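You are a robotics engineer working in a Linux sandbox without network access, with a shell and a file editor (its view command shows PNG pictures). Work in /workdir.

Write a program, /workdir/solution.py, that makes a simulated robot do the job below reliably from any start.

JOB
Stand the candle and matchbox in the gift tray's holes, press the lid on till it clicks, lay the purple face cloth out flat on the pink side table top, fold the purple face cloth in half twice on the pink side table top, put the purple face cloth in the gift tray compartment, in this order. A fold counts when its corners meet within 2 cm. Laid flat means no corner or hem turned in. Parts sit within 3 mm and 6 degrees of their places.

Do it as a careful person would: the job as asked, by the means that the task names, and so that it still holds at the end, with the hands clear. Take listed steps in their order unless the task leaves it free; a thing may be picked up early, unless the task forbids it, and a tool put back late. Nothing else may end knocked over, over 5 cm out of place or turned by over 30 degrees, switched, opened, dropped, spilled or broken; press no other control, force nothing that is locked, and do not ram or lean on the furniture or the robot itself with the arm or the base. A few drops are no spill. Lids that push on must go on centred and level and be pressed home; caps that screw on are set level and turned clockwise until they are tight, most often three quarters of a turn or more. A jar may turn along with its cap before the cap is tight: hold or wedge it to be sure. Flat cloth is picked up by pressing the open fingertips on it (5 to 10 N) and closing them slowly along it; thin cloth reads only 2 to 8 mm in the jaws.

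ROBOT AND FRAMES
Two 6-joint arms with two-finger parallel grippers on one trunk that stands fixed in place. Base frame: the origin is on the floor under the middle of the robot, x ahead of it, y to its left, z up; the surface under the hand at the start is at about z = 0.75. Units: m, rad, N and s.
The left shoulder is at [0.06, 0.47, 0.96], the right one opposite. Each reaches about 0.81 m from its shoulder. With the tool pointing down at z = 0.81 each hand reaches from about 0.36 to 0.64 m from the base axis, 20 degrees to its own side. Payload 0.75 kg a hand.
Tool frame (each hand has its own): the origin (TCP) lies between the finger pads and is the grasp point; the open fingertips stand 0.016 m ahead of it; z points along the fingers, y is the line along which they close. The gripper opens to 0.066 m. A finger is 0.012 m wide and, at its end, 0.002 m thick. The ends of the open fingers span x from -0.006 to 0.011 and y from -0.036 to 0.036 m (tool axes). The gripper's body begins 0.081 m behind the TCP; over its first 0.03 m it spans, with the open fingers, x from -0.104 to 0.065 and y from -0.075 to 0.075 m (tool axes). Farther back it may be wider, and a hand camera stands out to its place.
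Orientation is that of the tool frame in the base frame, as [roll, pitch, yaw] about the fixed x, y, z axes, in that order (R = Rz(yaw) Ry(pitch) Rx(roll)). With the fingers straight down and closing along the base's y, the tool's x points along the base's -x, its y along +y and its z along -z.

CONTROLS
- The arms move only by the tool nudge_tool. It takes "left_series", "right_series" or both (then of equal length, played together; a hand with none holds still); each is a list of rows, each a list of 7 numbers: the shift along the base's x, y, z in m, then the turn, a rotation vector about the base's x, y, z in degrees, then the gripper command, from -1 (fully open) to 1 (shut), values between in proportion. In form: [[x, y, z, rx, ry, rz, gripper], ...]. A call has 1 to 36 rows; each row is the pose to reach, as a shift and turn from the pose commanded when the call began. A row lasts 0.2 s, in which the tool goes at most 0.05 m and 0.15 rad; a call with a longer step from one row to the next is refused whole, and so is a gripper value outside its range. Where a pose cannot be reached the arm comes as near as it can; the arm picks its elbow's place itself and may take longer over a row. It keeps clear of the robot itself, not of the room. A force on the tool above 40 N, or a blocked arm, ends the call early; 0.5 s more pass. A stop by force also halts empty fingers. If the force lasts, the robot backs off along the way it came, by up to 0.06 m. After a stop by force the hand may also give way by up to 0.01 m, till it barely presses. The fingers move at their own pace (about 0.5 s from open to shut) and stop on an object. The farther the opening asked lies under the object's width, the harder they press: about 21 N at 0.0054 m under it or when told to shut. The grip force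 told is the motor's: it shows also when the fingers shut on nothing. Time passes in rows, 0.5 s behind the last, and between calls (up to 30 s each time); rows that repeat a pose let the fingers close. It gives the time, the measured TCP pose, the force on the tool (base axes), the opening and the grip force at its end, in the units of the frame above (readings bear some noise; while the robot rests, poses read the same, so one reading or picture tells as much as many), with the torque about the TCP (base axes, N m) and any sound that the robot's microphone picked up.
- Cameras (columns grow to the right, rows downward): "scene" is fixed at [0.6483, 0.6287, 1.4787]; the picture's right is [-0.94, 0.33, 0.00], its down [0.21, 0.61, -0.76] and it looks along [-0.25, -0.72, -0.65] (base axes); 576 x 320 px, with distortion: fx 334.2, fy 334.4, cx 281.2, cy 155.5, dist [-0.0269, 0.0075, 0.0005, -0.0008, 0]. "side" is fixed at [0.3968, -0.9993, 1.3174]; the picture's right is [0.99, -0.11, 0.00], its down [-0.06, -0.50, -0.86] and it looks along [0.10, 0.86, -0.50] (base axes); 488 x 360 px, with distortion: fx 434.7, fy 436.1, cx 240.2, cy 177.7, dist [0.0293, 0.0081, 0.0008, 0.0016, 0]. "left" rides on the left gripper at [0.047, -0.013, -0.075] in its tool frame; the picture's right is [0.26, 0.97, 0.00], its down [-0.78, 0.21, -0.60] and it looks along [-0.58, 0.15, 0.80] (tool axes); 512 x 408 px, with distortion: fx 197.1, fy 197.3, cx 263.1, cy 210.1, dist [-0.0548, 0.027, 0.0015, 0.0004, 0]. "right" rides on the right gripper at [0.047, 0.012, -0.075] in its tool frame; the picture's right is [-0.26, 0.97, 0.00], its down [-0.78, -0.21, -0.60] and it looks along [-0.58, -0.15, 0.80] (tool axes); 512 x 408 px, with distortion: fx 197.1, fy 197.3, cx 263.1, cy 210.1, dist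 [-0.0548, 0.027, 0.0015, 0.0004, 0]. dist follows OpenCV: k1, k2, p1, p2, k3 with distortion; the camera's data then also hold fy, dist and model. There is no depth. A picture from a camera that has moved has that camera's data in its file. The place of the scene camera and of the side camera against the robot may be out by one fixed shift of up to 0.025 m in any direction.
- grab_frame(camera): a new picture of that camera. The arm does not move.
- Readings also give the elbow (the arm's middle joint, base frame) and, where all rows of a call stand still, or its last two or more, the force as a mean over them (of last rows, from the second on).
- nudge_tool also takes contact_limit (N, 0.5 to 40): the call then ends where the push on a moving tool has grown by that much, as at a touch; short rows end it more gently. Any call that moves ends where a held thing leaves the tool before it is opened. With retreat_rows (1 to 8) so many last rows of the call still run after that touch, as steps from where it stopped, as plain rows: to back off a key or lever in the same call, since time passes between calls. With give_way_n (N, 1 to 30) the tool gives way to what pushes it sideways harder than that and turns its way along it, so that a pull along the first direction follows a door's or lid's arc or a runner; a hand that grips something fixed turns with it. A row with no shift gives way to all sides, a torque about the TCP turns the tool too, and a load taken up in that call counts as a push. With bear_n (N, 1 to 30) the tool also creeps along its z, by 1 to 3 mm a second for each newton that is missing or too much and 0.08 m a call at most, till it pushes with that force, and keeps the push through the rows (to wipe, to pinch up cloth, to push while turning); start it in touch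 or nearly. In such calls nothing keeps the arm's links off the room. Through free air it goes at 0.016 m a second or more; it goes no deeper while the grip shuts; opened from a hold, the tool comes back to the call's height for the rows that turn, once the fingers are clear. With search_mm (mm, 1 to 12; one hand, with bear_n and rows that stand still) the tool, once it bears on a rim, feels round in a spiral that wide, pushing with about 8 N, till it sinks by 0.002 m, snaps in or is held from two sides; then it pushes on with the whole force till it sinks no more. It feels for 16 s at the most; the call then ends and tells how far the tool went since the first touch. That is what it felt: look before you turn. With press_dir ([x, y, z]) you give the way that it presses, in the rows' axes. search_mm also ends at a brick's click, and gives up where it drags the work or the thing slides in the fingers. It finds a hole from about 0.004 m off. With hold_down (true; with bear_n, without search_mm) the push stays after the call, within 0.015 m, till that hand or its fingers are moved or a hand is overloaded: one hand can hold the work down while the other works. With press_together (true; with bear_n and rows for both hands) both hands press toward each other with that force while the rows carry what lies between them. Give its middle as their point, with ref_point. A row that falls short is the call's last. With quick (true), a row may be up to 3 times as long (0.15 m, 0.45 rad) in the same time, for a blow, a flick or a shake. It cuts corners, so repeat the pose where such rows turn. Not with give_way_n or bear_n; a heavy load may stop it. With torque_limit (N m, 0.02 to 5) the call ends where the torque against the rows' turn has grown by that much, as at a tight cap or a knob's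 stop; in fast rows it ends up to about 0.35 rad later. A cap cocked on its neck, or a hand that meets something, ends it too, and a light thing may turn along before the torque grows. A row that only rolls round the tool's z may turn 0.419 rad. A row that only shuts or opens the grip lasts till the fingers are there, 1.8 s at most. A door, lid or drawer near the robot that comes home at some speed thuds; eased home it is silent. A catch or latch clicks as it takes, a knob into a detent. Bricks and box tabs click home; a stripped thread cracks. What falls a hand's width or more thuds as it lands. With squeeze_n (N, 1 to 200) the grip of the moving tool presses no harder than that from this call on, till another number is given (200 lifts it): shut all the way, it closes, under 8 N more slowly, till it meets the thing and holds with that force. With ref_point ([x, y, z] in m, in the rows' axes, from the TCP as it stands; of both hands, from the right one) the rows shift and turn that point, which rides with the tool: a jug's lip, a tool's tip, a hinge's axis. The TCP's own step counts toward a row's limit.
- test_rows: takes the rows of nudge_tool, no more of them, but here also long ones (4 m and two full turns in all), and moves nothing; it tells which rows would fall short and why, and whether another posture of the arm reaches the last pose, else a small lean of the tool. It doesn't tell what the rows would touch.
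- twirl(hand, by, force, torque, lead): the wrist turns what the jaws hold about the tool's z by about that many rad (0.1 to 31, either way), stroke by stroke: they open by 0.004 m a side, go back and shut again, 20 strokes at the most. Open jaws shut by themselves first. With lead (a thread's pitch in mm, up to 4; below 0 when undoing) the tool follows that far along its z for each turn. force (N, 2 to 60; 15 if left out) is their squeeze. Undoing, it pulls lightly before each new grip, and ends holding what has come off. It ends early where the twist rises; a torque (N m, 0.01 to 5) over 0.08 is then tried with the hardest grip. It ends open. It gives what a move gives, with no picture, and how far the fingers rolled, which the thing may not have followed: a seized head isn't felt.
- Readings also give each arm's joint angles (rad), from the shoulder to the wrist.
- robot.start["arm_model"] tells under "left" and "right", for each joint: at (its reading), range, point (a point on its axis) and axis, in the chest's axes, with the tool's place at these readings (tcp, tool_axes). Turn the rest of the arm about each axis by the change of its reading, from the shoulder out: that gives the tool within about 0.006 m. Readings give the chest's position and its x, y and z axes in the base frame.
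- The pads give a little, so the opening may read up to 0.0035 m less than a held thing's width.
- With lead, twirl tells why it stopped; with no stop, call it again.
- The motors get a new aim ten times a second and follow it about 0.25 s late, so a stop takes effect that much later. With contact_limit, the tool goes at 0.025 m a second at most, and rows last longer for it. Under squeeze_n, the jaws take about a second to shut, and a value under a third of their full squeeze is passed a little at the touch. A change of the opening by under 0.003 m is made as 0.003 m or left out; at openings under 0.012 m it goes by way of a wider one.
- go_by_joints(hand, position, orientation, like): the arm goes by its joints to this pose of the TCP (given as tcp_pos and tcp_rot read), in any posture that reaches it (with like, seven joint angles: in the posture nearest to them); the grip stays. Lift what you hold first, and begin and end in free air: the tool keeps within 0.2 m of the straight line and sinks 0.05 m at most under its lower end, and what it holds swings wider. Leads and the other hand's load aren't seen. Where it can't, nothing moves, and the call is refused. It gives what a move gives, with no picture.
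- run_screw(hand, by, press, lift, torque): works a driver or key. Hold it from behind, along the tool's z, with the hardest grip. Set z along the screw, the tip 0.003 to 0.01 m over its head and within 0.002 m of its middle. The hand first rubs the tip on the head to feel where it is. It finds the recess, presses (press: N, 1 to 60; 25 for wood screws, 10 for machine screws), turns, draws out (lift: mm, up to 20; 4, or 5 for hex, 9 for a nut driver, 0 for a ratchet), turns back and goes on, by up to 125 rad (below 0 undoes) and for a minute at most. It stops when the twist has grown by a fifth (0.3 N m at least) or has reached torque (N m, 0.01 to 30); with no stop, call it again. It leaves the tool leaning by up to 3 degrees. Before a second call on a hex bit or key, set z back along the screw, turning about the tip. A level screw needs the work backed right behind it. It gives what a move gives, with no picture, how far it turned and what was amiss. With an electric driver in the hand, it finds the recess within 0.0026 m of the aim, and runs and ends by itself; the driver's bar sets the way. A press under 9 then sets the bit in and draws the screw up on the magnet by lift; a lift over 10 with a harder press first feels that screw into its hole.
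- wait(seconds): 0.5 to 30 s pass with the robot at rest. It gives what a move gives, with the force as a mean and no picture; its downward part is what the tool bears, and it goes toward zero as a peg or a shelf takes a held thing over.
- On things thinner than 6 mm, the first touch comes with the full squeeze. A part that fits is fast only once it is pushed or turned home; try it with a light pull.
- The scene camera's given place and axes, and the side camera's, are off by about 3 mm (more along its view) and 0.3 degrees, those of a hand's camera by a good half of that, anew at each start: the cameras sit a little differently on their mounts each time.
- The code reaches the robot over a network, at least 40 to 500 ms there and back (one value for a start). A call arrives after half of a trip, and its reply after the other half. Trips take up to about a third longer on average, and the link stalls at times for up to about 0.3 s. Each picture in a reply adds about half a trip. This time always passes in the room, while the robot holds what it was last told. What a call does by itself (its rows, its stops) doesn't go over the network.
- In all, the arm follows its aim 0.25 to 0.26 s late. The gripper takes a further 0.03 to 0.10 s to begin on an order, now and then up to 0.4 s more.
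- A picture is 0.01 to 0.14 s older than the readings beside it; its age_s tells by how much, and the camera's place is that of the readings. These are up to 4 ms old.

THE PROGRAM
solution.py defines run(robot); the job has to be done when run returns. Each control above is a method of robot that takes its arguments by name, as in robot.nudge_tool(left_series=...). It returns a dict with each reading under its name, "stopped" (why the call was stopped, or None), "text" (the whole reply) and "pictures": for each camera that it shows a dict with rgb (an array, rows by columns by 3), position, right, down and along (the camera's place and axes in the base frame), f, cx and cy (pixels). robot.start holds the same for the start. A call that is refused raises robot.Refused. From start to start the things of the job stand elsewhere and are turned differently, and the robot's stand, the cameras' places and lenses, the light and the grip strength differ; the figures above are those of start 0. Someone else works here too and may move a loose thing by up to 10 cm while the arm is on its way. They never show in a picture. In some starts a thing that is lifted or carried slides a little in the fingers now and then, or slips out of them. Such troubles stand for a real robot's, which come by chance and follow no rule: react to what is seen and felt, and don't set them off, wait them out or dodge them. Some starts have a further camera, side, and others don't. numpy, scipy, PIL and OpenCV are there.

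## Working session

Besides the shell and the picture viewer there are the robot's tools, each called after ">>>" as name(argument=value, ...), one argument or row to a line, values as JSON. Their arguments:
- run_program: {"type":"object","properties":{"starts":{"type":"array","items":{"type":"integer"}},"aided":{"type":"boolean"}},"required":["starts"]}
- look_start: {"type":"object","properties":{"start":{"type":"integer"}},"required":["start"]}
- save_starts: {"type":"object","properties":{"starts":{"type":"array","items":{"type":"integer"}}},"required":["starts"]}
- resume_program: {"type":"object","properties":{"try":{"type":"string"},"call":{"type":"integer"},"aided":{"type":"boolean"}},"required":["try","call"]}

Start 0 reads:
t: 0.0
left_tcp_pos: [0.2849, -0.0383, 0.958]
left_tcp_rot: [3.119, -0.012, 3.135]
left_wrist_force: [-0.2, -1.1, 1.0]
left_wrist_torque: [0.01, 0.0, 0.0]
left_width: 0.066
left_finger_force: 0.1
left_joint angles: [1.154, 0.846, 0.0, 0.578, 0.002, 1.744, 1.147]
left_elbow: [0.1672, 0.228, 1.114]
right_tcp_pos: [0.3404, -0.4532, 1.051]
right_tcp_rot: [-3.14, -0.018, -3.142]
right_wrist_force: [-0.1, 0.2, 0.8]
right_wrist_torque: [0.02, 0.03, -0.01]
right_width: 0.066
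right_finger_force: 0.0
right_joint angles: [0.059, -0.246, 0.0, 1.866, 0.0, 1.539, 0.059]
right_elbow: [0.045, -0.4711, 1.265]
chest position: [-0.0001, 0.0001, 0.9601]
chest axes: [[1.0, 0.0, 0.0], [0.0, 1.0, 0.0], [0.0, 0.0, 1.0]]
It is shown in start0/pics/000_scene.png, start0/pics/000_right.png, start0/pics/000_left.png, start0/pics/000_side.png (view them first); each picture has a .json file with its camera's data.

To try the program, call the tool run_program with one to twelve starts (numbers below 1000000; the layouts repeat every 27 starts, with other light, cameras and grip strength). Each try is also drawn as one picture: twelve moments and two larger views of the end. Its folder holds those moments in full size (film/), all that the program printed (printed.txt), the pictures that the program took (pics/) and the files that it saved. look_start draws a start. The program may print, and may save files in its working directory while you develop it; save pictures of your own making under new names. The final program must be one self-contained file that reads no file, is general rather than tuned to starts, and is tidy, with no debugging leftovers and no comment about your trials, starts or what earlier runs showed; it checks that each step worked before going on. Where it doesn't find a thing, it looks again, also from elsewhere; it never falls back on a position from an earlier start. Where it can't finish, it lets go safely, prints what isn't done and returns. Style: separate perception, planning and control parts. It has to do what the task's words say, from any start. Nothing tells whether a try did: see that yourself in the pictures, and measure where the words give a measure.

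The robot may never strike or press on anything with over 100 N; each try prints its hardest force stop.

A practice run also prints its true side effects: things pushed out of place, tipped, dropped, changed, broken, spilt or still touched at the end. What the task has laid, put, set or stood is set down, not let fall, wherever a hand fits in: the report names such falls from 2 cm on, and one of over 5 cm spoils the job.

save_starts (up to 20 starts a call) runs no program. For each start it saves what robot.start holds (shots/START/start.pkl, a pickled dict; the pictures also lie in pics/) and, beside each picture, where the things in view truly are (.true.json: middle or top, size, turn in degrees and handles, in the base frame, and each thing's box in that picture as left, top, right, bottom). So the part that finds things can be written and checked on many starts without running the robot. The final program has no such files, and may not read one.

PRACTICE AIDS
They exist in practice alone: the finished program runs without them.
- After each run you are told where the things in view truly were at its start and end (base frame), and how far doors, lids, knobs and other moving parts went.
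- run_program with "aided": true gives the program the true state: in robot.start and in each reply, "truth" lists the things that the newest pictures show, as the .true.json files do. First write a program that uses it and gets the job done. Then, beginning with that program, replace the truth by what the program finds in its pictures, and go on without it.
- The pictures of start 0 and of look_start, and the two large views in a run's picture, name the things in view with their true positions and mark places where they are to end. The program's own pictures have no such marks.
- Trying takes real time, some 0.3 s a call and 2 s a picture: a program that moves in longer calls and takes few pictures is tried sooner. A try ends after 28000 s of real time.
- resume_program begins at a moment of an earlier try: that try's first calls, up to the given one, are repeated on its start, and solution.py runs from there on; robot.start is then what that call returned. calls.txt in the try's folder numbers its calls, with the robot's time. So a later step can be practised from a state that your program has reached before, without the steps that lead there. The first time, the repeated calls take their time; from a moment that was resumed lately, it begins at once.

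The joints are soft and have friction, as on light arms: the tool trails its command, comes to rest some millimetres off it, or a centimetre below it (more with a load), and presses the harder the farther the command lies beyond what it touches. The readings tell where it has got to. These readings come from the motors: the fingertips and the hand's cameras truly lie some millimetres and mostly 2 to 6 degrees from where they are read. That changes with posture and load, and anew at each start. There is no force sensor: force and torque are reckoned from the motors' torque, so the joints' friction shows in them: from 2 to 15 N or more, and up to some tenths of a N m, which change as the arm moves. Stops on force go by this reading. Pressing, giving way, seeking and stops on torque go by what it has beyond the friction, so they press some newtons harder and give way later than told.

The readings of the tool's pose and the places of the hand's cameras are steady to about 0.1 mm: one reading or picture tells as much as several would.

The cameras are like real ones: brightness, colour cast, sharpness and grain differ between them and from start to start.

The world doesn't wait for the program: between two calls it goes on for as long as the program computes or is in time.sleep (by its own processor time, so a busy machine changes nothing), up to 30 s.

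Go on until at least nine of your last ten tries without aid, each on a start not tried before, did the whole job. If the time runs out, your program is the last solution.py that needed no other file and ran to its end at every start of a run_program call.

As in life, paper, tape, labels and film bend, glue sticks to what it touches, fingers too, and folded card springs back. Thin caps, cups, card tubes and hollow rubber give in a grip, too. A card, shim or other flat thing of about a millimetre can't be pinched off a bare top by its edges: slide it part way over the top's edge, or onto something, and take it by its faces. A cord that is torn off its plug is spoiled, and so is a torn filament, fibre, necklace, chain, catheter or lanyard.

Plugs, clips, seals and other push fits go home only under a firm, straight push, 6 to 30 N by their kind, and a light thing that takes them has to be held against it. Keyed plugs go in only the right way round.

```bash
cd /workdir && ls -laR . | head -50 && cat start0/pics/*.json | head -200; nproc; free -g; python3 -c "import numpy, scipy, cv2, PIL; print(numpy.__version__, scipy.__version__, cv2.__version__, PIL.__version__)"; python3 --version; pip list 2>/dev/null
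```

```text
.:
total 16
drwxr-xr-x  4 agent agent 4096 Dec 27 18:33 .
drwxr-xr-x 22 root  root  4096 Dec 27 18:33 ..
drwxr-xr-x  2 agent agent 4096 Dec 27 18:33 pics
drwxr-xr-x  3 agent agent 4096 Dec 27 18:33 start0

./pics:
total 8
drwxr-xr-x 2 agent agent 4096 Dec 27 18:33 .
drwxr-xr-x 4 agent agent 4096 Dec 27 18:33 ..

./start0:
total 12
drwxr-xr-x 3 agent agent 4096 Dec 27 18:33 .
drwxr-xr-x 4 agent agent 4096 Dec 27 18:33 ..
drwxr-xr-x 2 agent agent 4096 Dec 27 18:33 pics

./start0/pics:
total 1064
drwxr-xr-x 2 agent agent   4096 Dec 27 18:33 .
drwxr-xr-x 3 agent agent   4096 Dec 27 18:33 ..
-rw-r--r-- 1 agent agent    274 Jan  1  1970 000_left.json
-rw-r--r-- 1 agent agent 255737 Jan  1  1970 000_left.png
-rw-r--r-- 1 agent agent    277 Jan  1  1970 000_right.json
-rw-r--r-- 1 agent agent 289378 Jan  1  1970 000_right.png
-rw-r--r-- 1 agent agent    275 Jan  1  1970 000_scene.json
-rw-r--r-- 1 agent agent 278909 Jan  1  1970 000_scene.png
-rw-r--r-- 1 agent agent    276 Jan  1  1970 000_side.json
-rw-r--r-- 1 agent agent 230198 Jan  1  1970 000_side.png
{"position": [0.2391, -0.0523, 1.033], "right": [-0.2496, 0.968, 0.0249], "down": [0.7827, 0.1866, 0.5938], "along": [0.5702, 0.1677, -0.8042], "f": 197.1, "cx": 263.1, "cy": 210.1, "fy": 197.3, "dist": [-0.0548, 0.027, 0.0015, 0.0004, 0], "model": "radial", "age_s": 0.044}{"position": [0.2948, -0.4403, 1.1264], "right": [0.2558, 0.9667, -0.0055], "down": [0.7844, -0.2043, 0.5856], "along": [0.565, -0.1541, -0.8106], "f": 197.1, "cx": 263.1, "cy": 210.1, "fy": 197.3, "dist": [-0.0548, 0.027, 0.0015, 0.0004, 0], "model": "radial", "age_s": 0.024}{"position": [0.6483, 0.6287, 1.4787], "right": [-0.9449, 0.3272, 0.0], "down": [0.2123, 0.613, -0.7611], "along": [-0.249, -0.7192, -0.6487], "f": 334.2, "cx": 281.2, "cy":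 155.5, "fy": 334.4, "dist": [-0.0269, 0.0075, 0.0005, -0.0008, 0], "model": "radial", "age_s": 0.036}{"position": [0.3968, -0.9993, 1.3174], "right": [0.9937, -0.1125, 0.0], "down": [-0.0567, -0.5011, -0.8636], "along": [0.0971, 0.8581, -0.5043], "f": 434.7, "cx": 240.2, "cy": 177.7, "fy": 436.1, "dist": [0.0293, 0.0081, 0.0008, 0.0016, 0], "model": "radial", "age_s": 0.043}2
               total        used        free      shared  buff/cache   available
Mem:               3           0           3           0           0           3
Swap:              0           0           0
2.3.5 1.16.1 4.12.0 12.3.0
Python 3.13.15
```

View /workdir/start0/pics/000_scene.png

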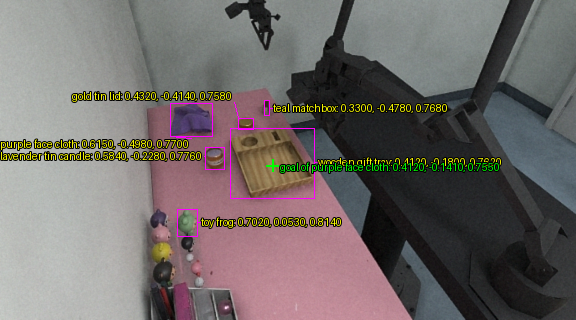

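View /workdir/start0/pics/000_right.png

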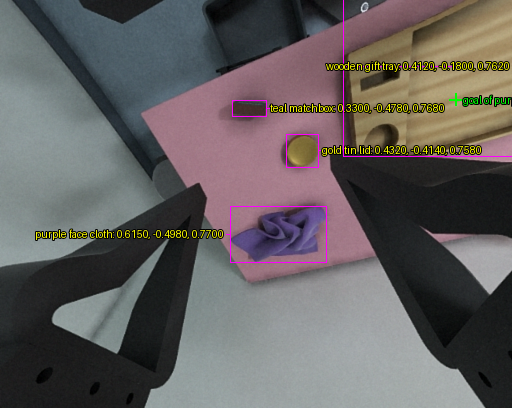

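View /workdir/start0/pics/000_left.png

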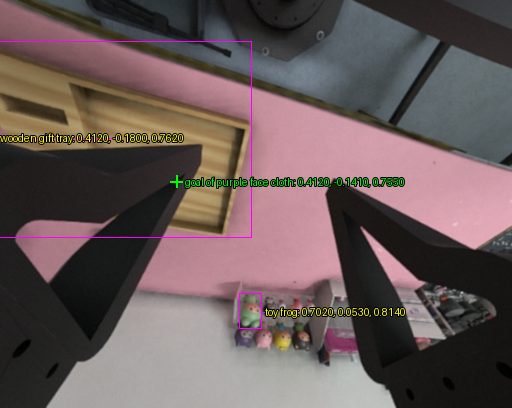

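View /workdir/start0/pics/000_side.png

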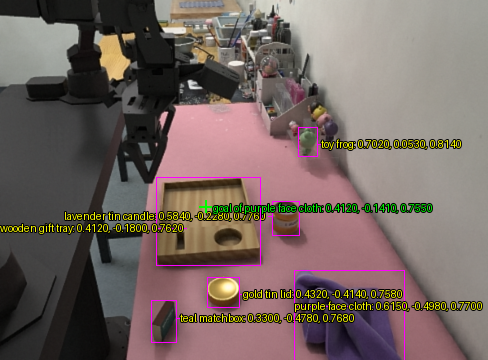

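>>> save_starts(
  starts=[0,1,2,3,4,5,6,7,8,9,10,11,12,13,14,15,16,17,18,19],
)

```text
shots/0: start.pkl, pics/000_scene.true.json, pics/000_right.true.json, pics/000_left.true.json, pics/000_side.true.json
shots/1: start.pkl, pics/000_scene.true.json, pics/000_right.true.json, pics/000_left.true.json, pics/000_side.true.json
shots/2: start.pkl, pics/000_scene.true.json, pics/000_right.true.json, pics/000_left.true.json, pics/000_side.true.json
shots/3: start.pkl, pics/000_scene.true.json, pics/000_right.true.json, pics/000_left.true.json, pics/000_side.true.json
shots/4: start.pkl, pics/000_scene.true.json, pics/000_right.true.json, pics/000_left.true.json, pics/000_side.true.json
shots/5: start.pkl, pics/000_scene.true.json, pics/000_right.true.json, pics/000_left.true.json, pics/000_side.true.json
shots/6: start.pkl, pics/000_scene.true.json, pics/000_right.true.json, pics/000_left.true.json, pics/000_side.true.json
shots/7: start.pkl, pics/000_scene.true.json, pics/000_right.true.json, pics/000_left.true.json, pics/000_side.true.json
shots/8: start.pkl, pics/000_scene.true.json, pics/000_right.true.json, pics/000_left.true.json, pics/000_side.true.json
shots/9: start.pkl, pics/000_scene.true.json, pics/000_right.true.json, pics/000_left.true.json, pics/000_side.true.json
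shots/10: start.pkl, pics/000_scene.true.json, pics/000_right.true.json, pics/000_left.true.json, pics/000_side.true.json
shots/11: start.pkl, pics/000_scene.true.json, pics/000_right.true.json, pics/000_left.true.json, pics/000_side.true.json
shots/12: start.pkl, pics/000_scene.true.json, pics/000_right.true.json, pics/000_left.true.json, pics/000_side.true.json
shots/13: start.pkl, pics/000_scene.true.json, pics/000_right.true.json, pics/000_left.true.json, pics/000_side.true.json
shots/14: start.pkl, pics/000_scene.true.json, pics/000_right.true.json, pics/000_left.true.json, pics/000_side.true.json
shots/15: start.pkl, pics/000_scene.true.json, pics/000_right.true.json, pics/000_left.true.json, pics/000_side.true.json
shots/16: start.pkl, pics/000_scene.true.json, pics/000_right.true.json, pics/000_left.true.json, pics/000_side.true.json
shots/17: start.pkl, pics/000_scene.true.json, pics/000_right.true.json, pics/000_left.true.json, pics/000_side.true.json
shots/18: start.pkl, pics/000_scene.true.json, pics/000_right.true.json, pics/000_left.true.json, pics/000_side.true.json
shots/19: start.pkl, pics/000_scene.true.json, pics/000_right.true.json, pics/000_left.true.json, pics/000_side.true.json
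```

>>> save_starts(
  starts=[20,21,22,23,24,25,26,27,28,29,30,31,32,33,34,35,36,37,38,39],
)

```text
shots/20: start.pkl, pics/000_scene.true.json, pics/000_right.true.json, pics/000_left.true.json, pics/000_side.true.json
shots/21: start.pkl, pics/000_scene.true.json, pics/000_right.true.json, pics/000_left.true.json, pics/000_side.true.json
shots/22: start.pkl, pics/000_scene.true.json, pics/000_right.true.json, pics/000_left.true.json, pics/000_side.true.json
shots/23: start.pkl, pics/000_scene.true.json, pics/000_right.true.json, pics/000_left.true.json, pics/000_side.true.json
shots/24: start.pkl, pics/000_scene.true.json, pics/000_right.true.json, pics/000_left.true.json, pics/000_side.true.json
shots/25: start.pkl, pics/000_scene.true.json, pics/000_right.true.json, pics/000_left.true.json, pics/000_side.true.json
shots/26: start.pkl, pics/000_scene.true.json, pics/000_right.true.json, pics/000_left.true.json, pics/000_side.true.json
shots/27: start.pkl, pics/000_scene.true.json, pics/000_right.true.json, pics/000_left.true.json, pics/000_side.true.json
shots/28: start.pkl, pics/000_scene.true.json, pics/000_right.true.json, pics/000_left.true.json, pics/000_side.true.json
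shots/29: start.pkl, pics/000_scene.true.json, pics/000_right.true.json, pics/000_left.true.json, pics/000_side.true.json
shots/30: start.pkl, pics/000_scene.true.json, pics/000_right.true.json, pics/000_left.true.json, pics/000_side.true.json
shots/31: start.pkl, pics/000_scene.true.json, pics/000_right.true.json, pics/000_left.true.json, pics/000_side.true.json
shots/32: start.pkl, pics/000_scene.true.json, pics/000_right.true.json, pics/000_left.true.json, pics/000_side.true.json
shots/33: start.pkl, pics/000_scene.true.json, pics/000_right.true.json, pics/000_left.true.json, pics/000_side.true.json
shots/34: start.pkl, pics/000_scene.true.json, pics/000_right.true.json, pics/000_left.true.json, pics/000_side.true.json
shots/35: start.pkl, pics/000_scene.true.json, pics/000_right.true.json, pics/000_left.true.json, pics/000_side.true.json
shots/36: start.pkl, pics/000_scene.true.json, pics/000_right.true.json, pics/000_left.true.json, pics/000_side.true.json
shots/37: start.pkl, pics/000_scene.true.json, pics/000_right.true.json, pics/000_left.true.json, pics/000_side.true.json
shots/38: start.pkl, pics/000_scene.true.json, pics/000_right.true.json, pics/000_left.true.json, pics/000_side.true.json
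shots/39: start.pkl, pics/000_scene.true.json, pics/000_right.true.json, pics/000_left.true.json, pics/000_side.true.json
```

```bash
cd /workdir && ls shots/0 shots/0/pics; cat shots/0/pics/000_scene.true.json; echo; python3 -c "
import pickle
s=pickle.load(open('shots/0/start.pkl','rb'))
for k,v in s.items():
    if k=='pictures':
        for c,p in v.items():
            print(c,{kk:(vv.shape if kk=='rgb' else vv) for kk,vv in p.items()})
    else: print(k,':',v)
"
```

```text
shots/0:
pics
start.pkl

shots/0/pics:
000_left.json
000_left.png
000_left.true.json
000_right.json
000_right.png
000_right.true.json
000_scene.json
000_scene.png
000_scene.true.json
000_side.json
000_side.png
000_side.true.json
{"time_s": 0.0, "things": [{"name": "lavender tin candle", "centre": [0.584, -0.228, 0.776], "size": [0.056, 0.056, 0.052], "yaw": -41.0, "tilt": 0, "foot_top_z": [0.75, 0.802], "box": [205, 147, 224, 169]}, {"name": "teal matchbox", "centre": [0.33, -0.478, 0.768], "size": [0.053, 0.015, 0.037], "yaw": 66.0, "tilt": 0, "foot_top_z": [0.75, 0.787], "box": [264, 100, 269, 115]}, {"name": "gold tin lid", "centre": [0.432, -0.414, 0.758], "size": [0.058, 0.058, 0.016], "yaw": -152.0, "tilt": 0, "foot_top_z": [0.75, 0.766], "box": [238, 118, 253, 129]}, {"name": "purple face cloth", "centre": [0.615, -0.498, 0.77], "corners": [[0.712, -0.435, 0.754], [0.569, -0.402, 0.765], [0.598, -0.641, 0.753], [0.68, -0.601, 0.77]], "top_z": 0.807, "own_corners": [[0.635, -0.425, 0.756], [0.559, -0.487, 0.753], [0.598, -0.641, 0.753], [0.712, -0.435, 0.754]], "lies_open": 0.36, "box": [170, 103, 212, 136]}, {"name": "pink side table top", "top": [0.533, -0.058, 0.75], "size": [1.21, 0.51], "yaw": -90.0}, {"name": "gift tray compartment", "top": [0.412, -0.141, 0.755], "size": [0.19, 0.19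], "yaw": -90.0}, {"name": "wooden gift tray", "centre": [0.412, -0.18, 0.762], "size": [0.282, 0.204, 0.024], "yaw": -90.0, "tilt": 0, "foot_top_z": [0.75, 0.774], "box": [230, 128, 314, 198]}, {"name": "toy frog", "centre": [0.702, 0.053, 0.814], "size": [0.052, 0.048, 0.068], "yaw": -104.0, "tilt": 0, "foot_top_z": [0.78, 0.848], "box": [177, 209, 197, 236]}]}
stopped : None
text : t: 0.0
left_tcp_pos: [0.2849, -0.0383, 0.958]
left_tcp_rot: [3.119, -0.012, 3.135]
left_wrist_force: [-0.2, -1.1, 1.0]
left_wrist_torque: [0.01, 0.0, 0.0]
left_width: 0.066
left_finger_force: 0.1
left_joint angles: [1.154, 0.846, 0.0, 0.578, 0.002, 1.744, 1.147]
left_elbow: [0.1672, 0.228, 1.114]
right_tcp_pos: [0.3404, -0.4532, 1.051]
right_tcp_rot: [-3.14, -0.018, -3.142]
right_wrist_force: [-0.1, 0.2, 0.8]
right_wrist_torque: [0.02, 0.03, -0.01]
right_width: 0.066
right_finger_force: 0.0
right_joint angles: [0.059, -0.246, 0.0, 1.866, 0.0, 1.539, 0.059]
right_elbow: [0.045, -0.4711, 1.265]
chest position: [-0.0001, 0.0001, 0.9601]
chest axes: [[1.0, 0.0, 0.0], [0.0, 1.0, 0.0], [0.0, 0.0, 1.0]]
t : 0.0
left_tcp_pos : [0.2849, -0.0383, 0.958]
left_tcp_rot : [3.119, -0.012, 3.135]
left_wrist_force : [-0.2, -1.1, 1.0]
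left_wrist_torque : [0.01, 0.0, 0.0]
left_width : 0.066
left_finger_force : 0.1
left_joint angles : [1.154, 0.846, 0.0, 0.578, 0.002, 1.744, 1.147]
left_elbow : [0.1672, 0.228, 1.114]
right_tcp_pos : [0.3404, -0.4532, 1.051]
right_tcp_rot : [-3.14, -0.018, -3.142]
right_wrist_force : [-0.1, 0.2, 0.8]
right_wrist_torque : [0.02, 0.03, -0.01]
right_width : 0.066
right_finger_force : 0.0
right_joint angles : [0.059, -0.246, 0.0, 1.866, 0.0, 1.539, 0.059]
right_elbow : [0.045, -0.4711, 1.265]
chest position : [-0.0001, 0.0001, 0.9601]
chest axes : [[1.0, 0.0, 0.0], [0.0, 1.0, 0.0], [0.0, 0.0, 1.0]]
scene {'position': array([0.6483, 0.6287, 1.4787]), 'right': array([-0.9449,  0.3272,  0.    ]), 'down': array([ 0.2123,  0.613 , -0.7611]), 'along': array([-0.249 , -0.7192, -0.6487]), 'f': 334.2, 'cx': 281.2, 'cy': 155.5, 'fy': 334.4, 'dist': array([-0.0269,  0.0075,  0.0005, -0.0008,  0.    ]), 'model': 'radial', 'age_s': 0.036, 'rgb': (320, 576, 3)}
right {'position': array([ 0.2948, -0.4403,  1.1264]), 'right': array([ 0.2558,  0.9667, -0.0055]), 'down': array([ 0.7844, -0.2043,  0.5856]), 'along': array([ 0.565 , -0.1541, -0.8106]), 'f': 197.1, 'cx': 263.1, 'cy': 210.1, 'fy': 197.3, 'dist': array([-0.0548,  0.027 ,  0.0015,  0.0004,  0.    ]), 'model': 'radial', 'age_s': 0.024, 'rgb': (408, 512, 3)}
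left {'position': array([ 0.2391, -0.0523,  1.033 ]), 'right': array([-0.2496,  0.968 ,  0.0249]), 'down': array([0.7827, 0.1866, 0.5938]), 'along': array([ 0.5702,  0.1677, -0.8042]), 'f': 197.1, 'cx': 263.1, 'cy': 210.1, 'fy': 197.3, 'dist': array([-0.0548,  0.027 ,  0.0015,  0.0004,  0.    ]), 'model': 'radial', 'age_s': 0.044, 'rgb': (408, 512, 3)}
side {'position': array([ 0.3968, -0.9993,  1.3174]), 'right': array([ 0.9937, -0.1125,  0.    ]), 'down': array([-0.0567, -0.5011, -0.8636]), 'along': array([ 0.0971,  0.8581, -0.5043]), 'f': 434.7, 'cx': 240.2, 'cy': 177.7, 'fy': 436.1, 'dist': array([0.0293, 0.0081, 0.0008, 0.0016, 0.    ]), 'model': 'radial', 'age_s': 0.043, 'rgb': (360, 488, 3)}
arm_model : {'left': {'at': [1.15349, 0.84666, 0.0, 0.57823, 0.00175, 1.74271, 1.14651], 'range': [[-3.05433, 3.05433], [-1.81514, 1.22173], [0.0, 0.0], [0.03491, 3.10669], [-3.05433, 3.05433], [-1.8326, 2.19911], [-3.05433, 3.05433]], 'point': [[0.06, 0.47, -0.0481], [0.06, 0.47, 0.0], [0.06, 0.47, 0.0], [0.1671, 0.2285, 0.1541], [0.2473, 0.0476, 0.1832], [0.2874, -0.0428, 0.1978], [0.2861, -0.0404, 0.093]], 'axis': [[0.0, 0.0, -1.0], [0.9142, 0.4053, 0.0], [0.0, 0.0, 0.0], [0.9142, 0.4053, 0.0], [-0.401, 0.9045, -0.1454], [0.9143, 0.4051, -0.0017], [0.0122, -0.0231, 0.9997]], 'slides': [False, False, False, False, False, False, False], 'tcp': [0.285, -0.0382, -0.0019], 'tool_axes': [[-0.9999, 0.0063, 0.0115], [0.0065, 0.9997, 0.0231], [-0.0114, 0.0231, -0.9997]]}, 'right': {'at': [0.05986, -0.24592, 0.0, 1.86611, -0.0007, 1.53903, 0.05899], 'range': [[-3.05433, 3.05433], [-1.81514, 1.22173], [0.0, 0.0], [0.03491, 3.10669], [-3.05433, 3.05433], [-1.8326, 2.19911], [-3.05433, 3.05433]], 'point': [[0.06, -0.47, -0.048], [0.06, -0.47, 0.0], [0.06, -0.47, 0.0], [0.0447, -0.4709,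 0.3055], [0.2441, -0.459, 0.2956], [0.3438, -0.453, 0.2907], [0.342, -0.4532, 0.1859]], 'axis': [[0.0, 0.0, 1.0], [-0.0599, 0.9982, 0.0], [0.0, 0.0, 0.0], [-0.0599, 0.9982, 0.0], [0.997, 0.0598, -0.0494], [-0.0599, 0.9982, -0.0006], [-0.0175, -0.0017, -0.9998]], 'slides': [False, False, False, False, False, False, False], 'tcp': [0.3404, -0.4533, 0.091], 'tool_axes': [[-0.9999, -0.0002, 0.0167], [-0.0002, 1.0, -0.0017], [-0.0167, -0.0017, -0.9999]]}}
```

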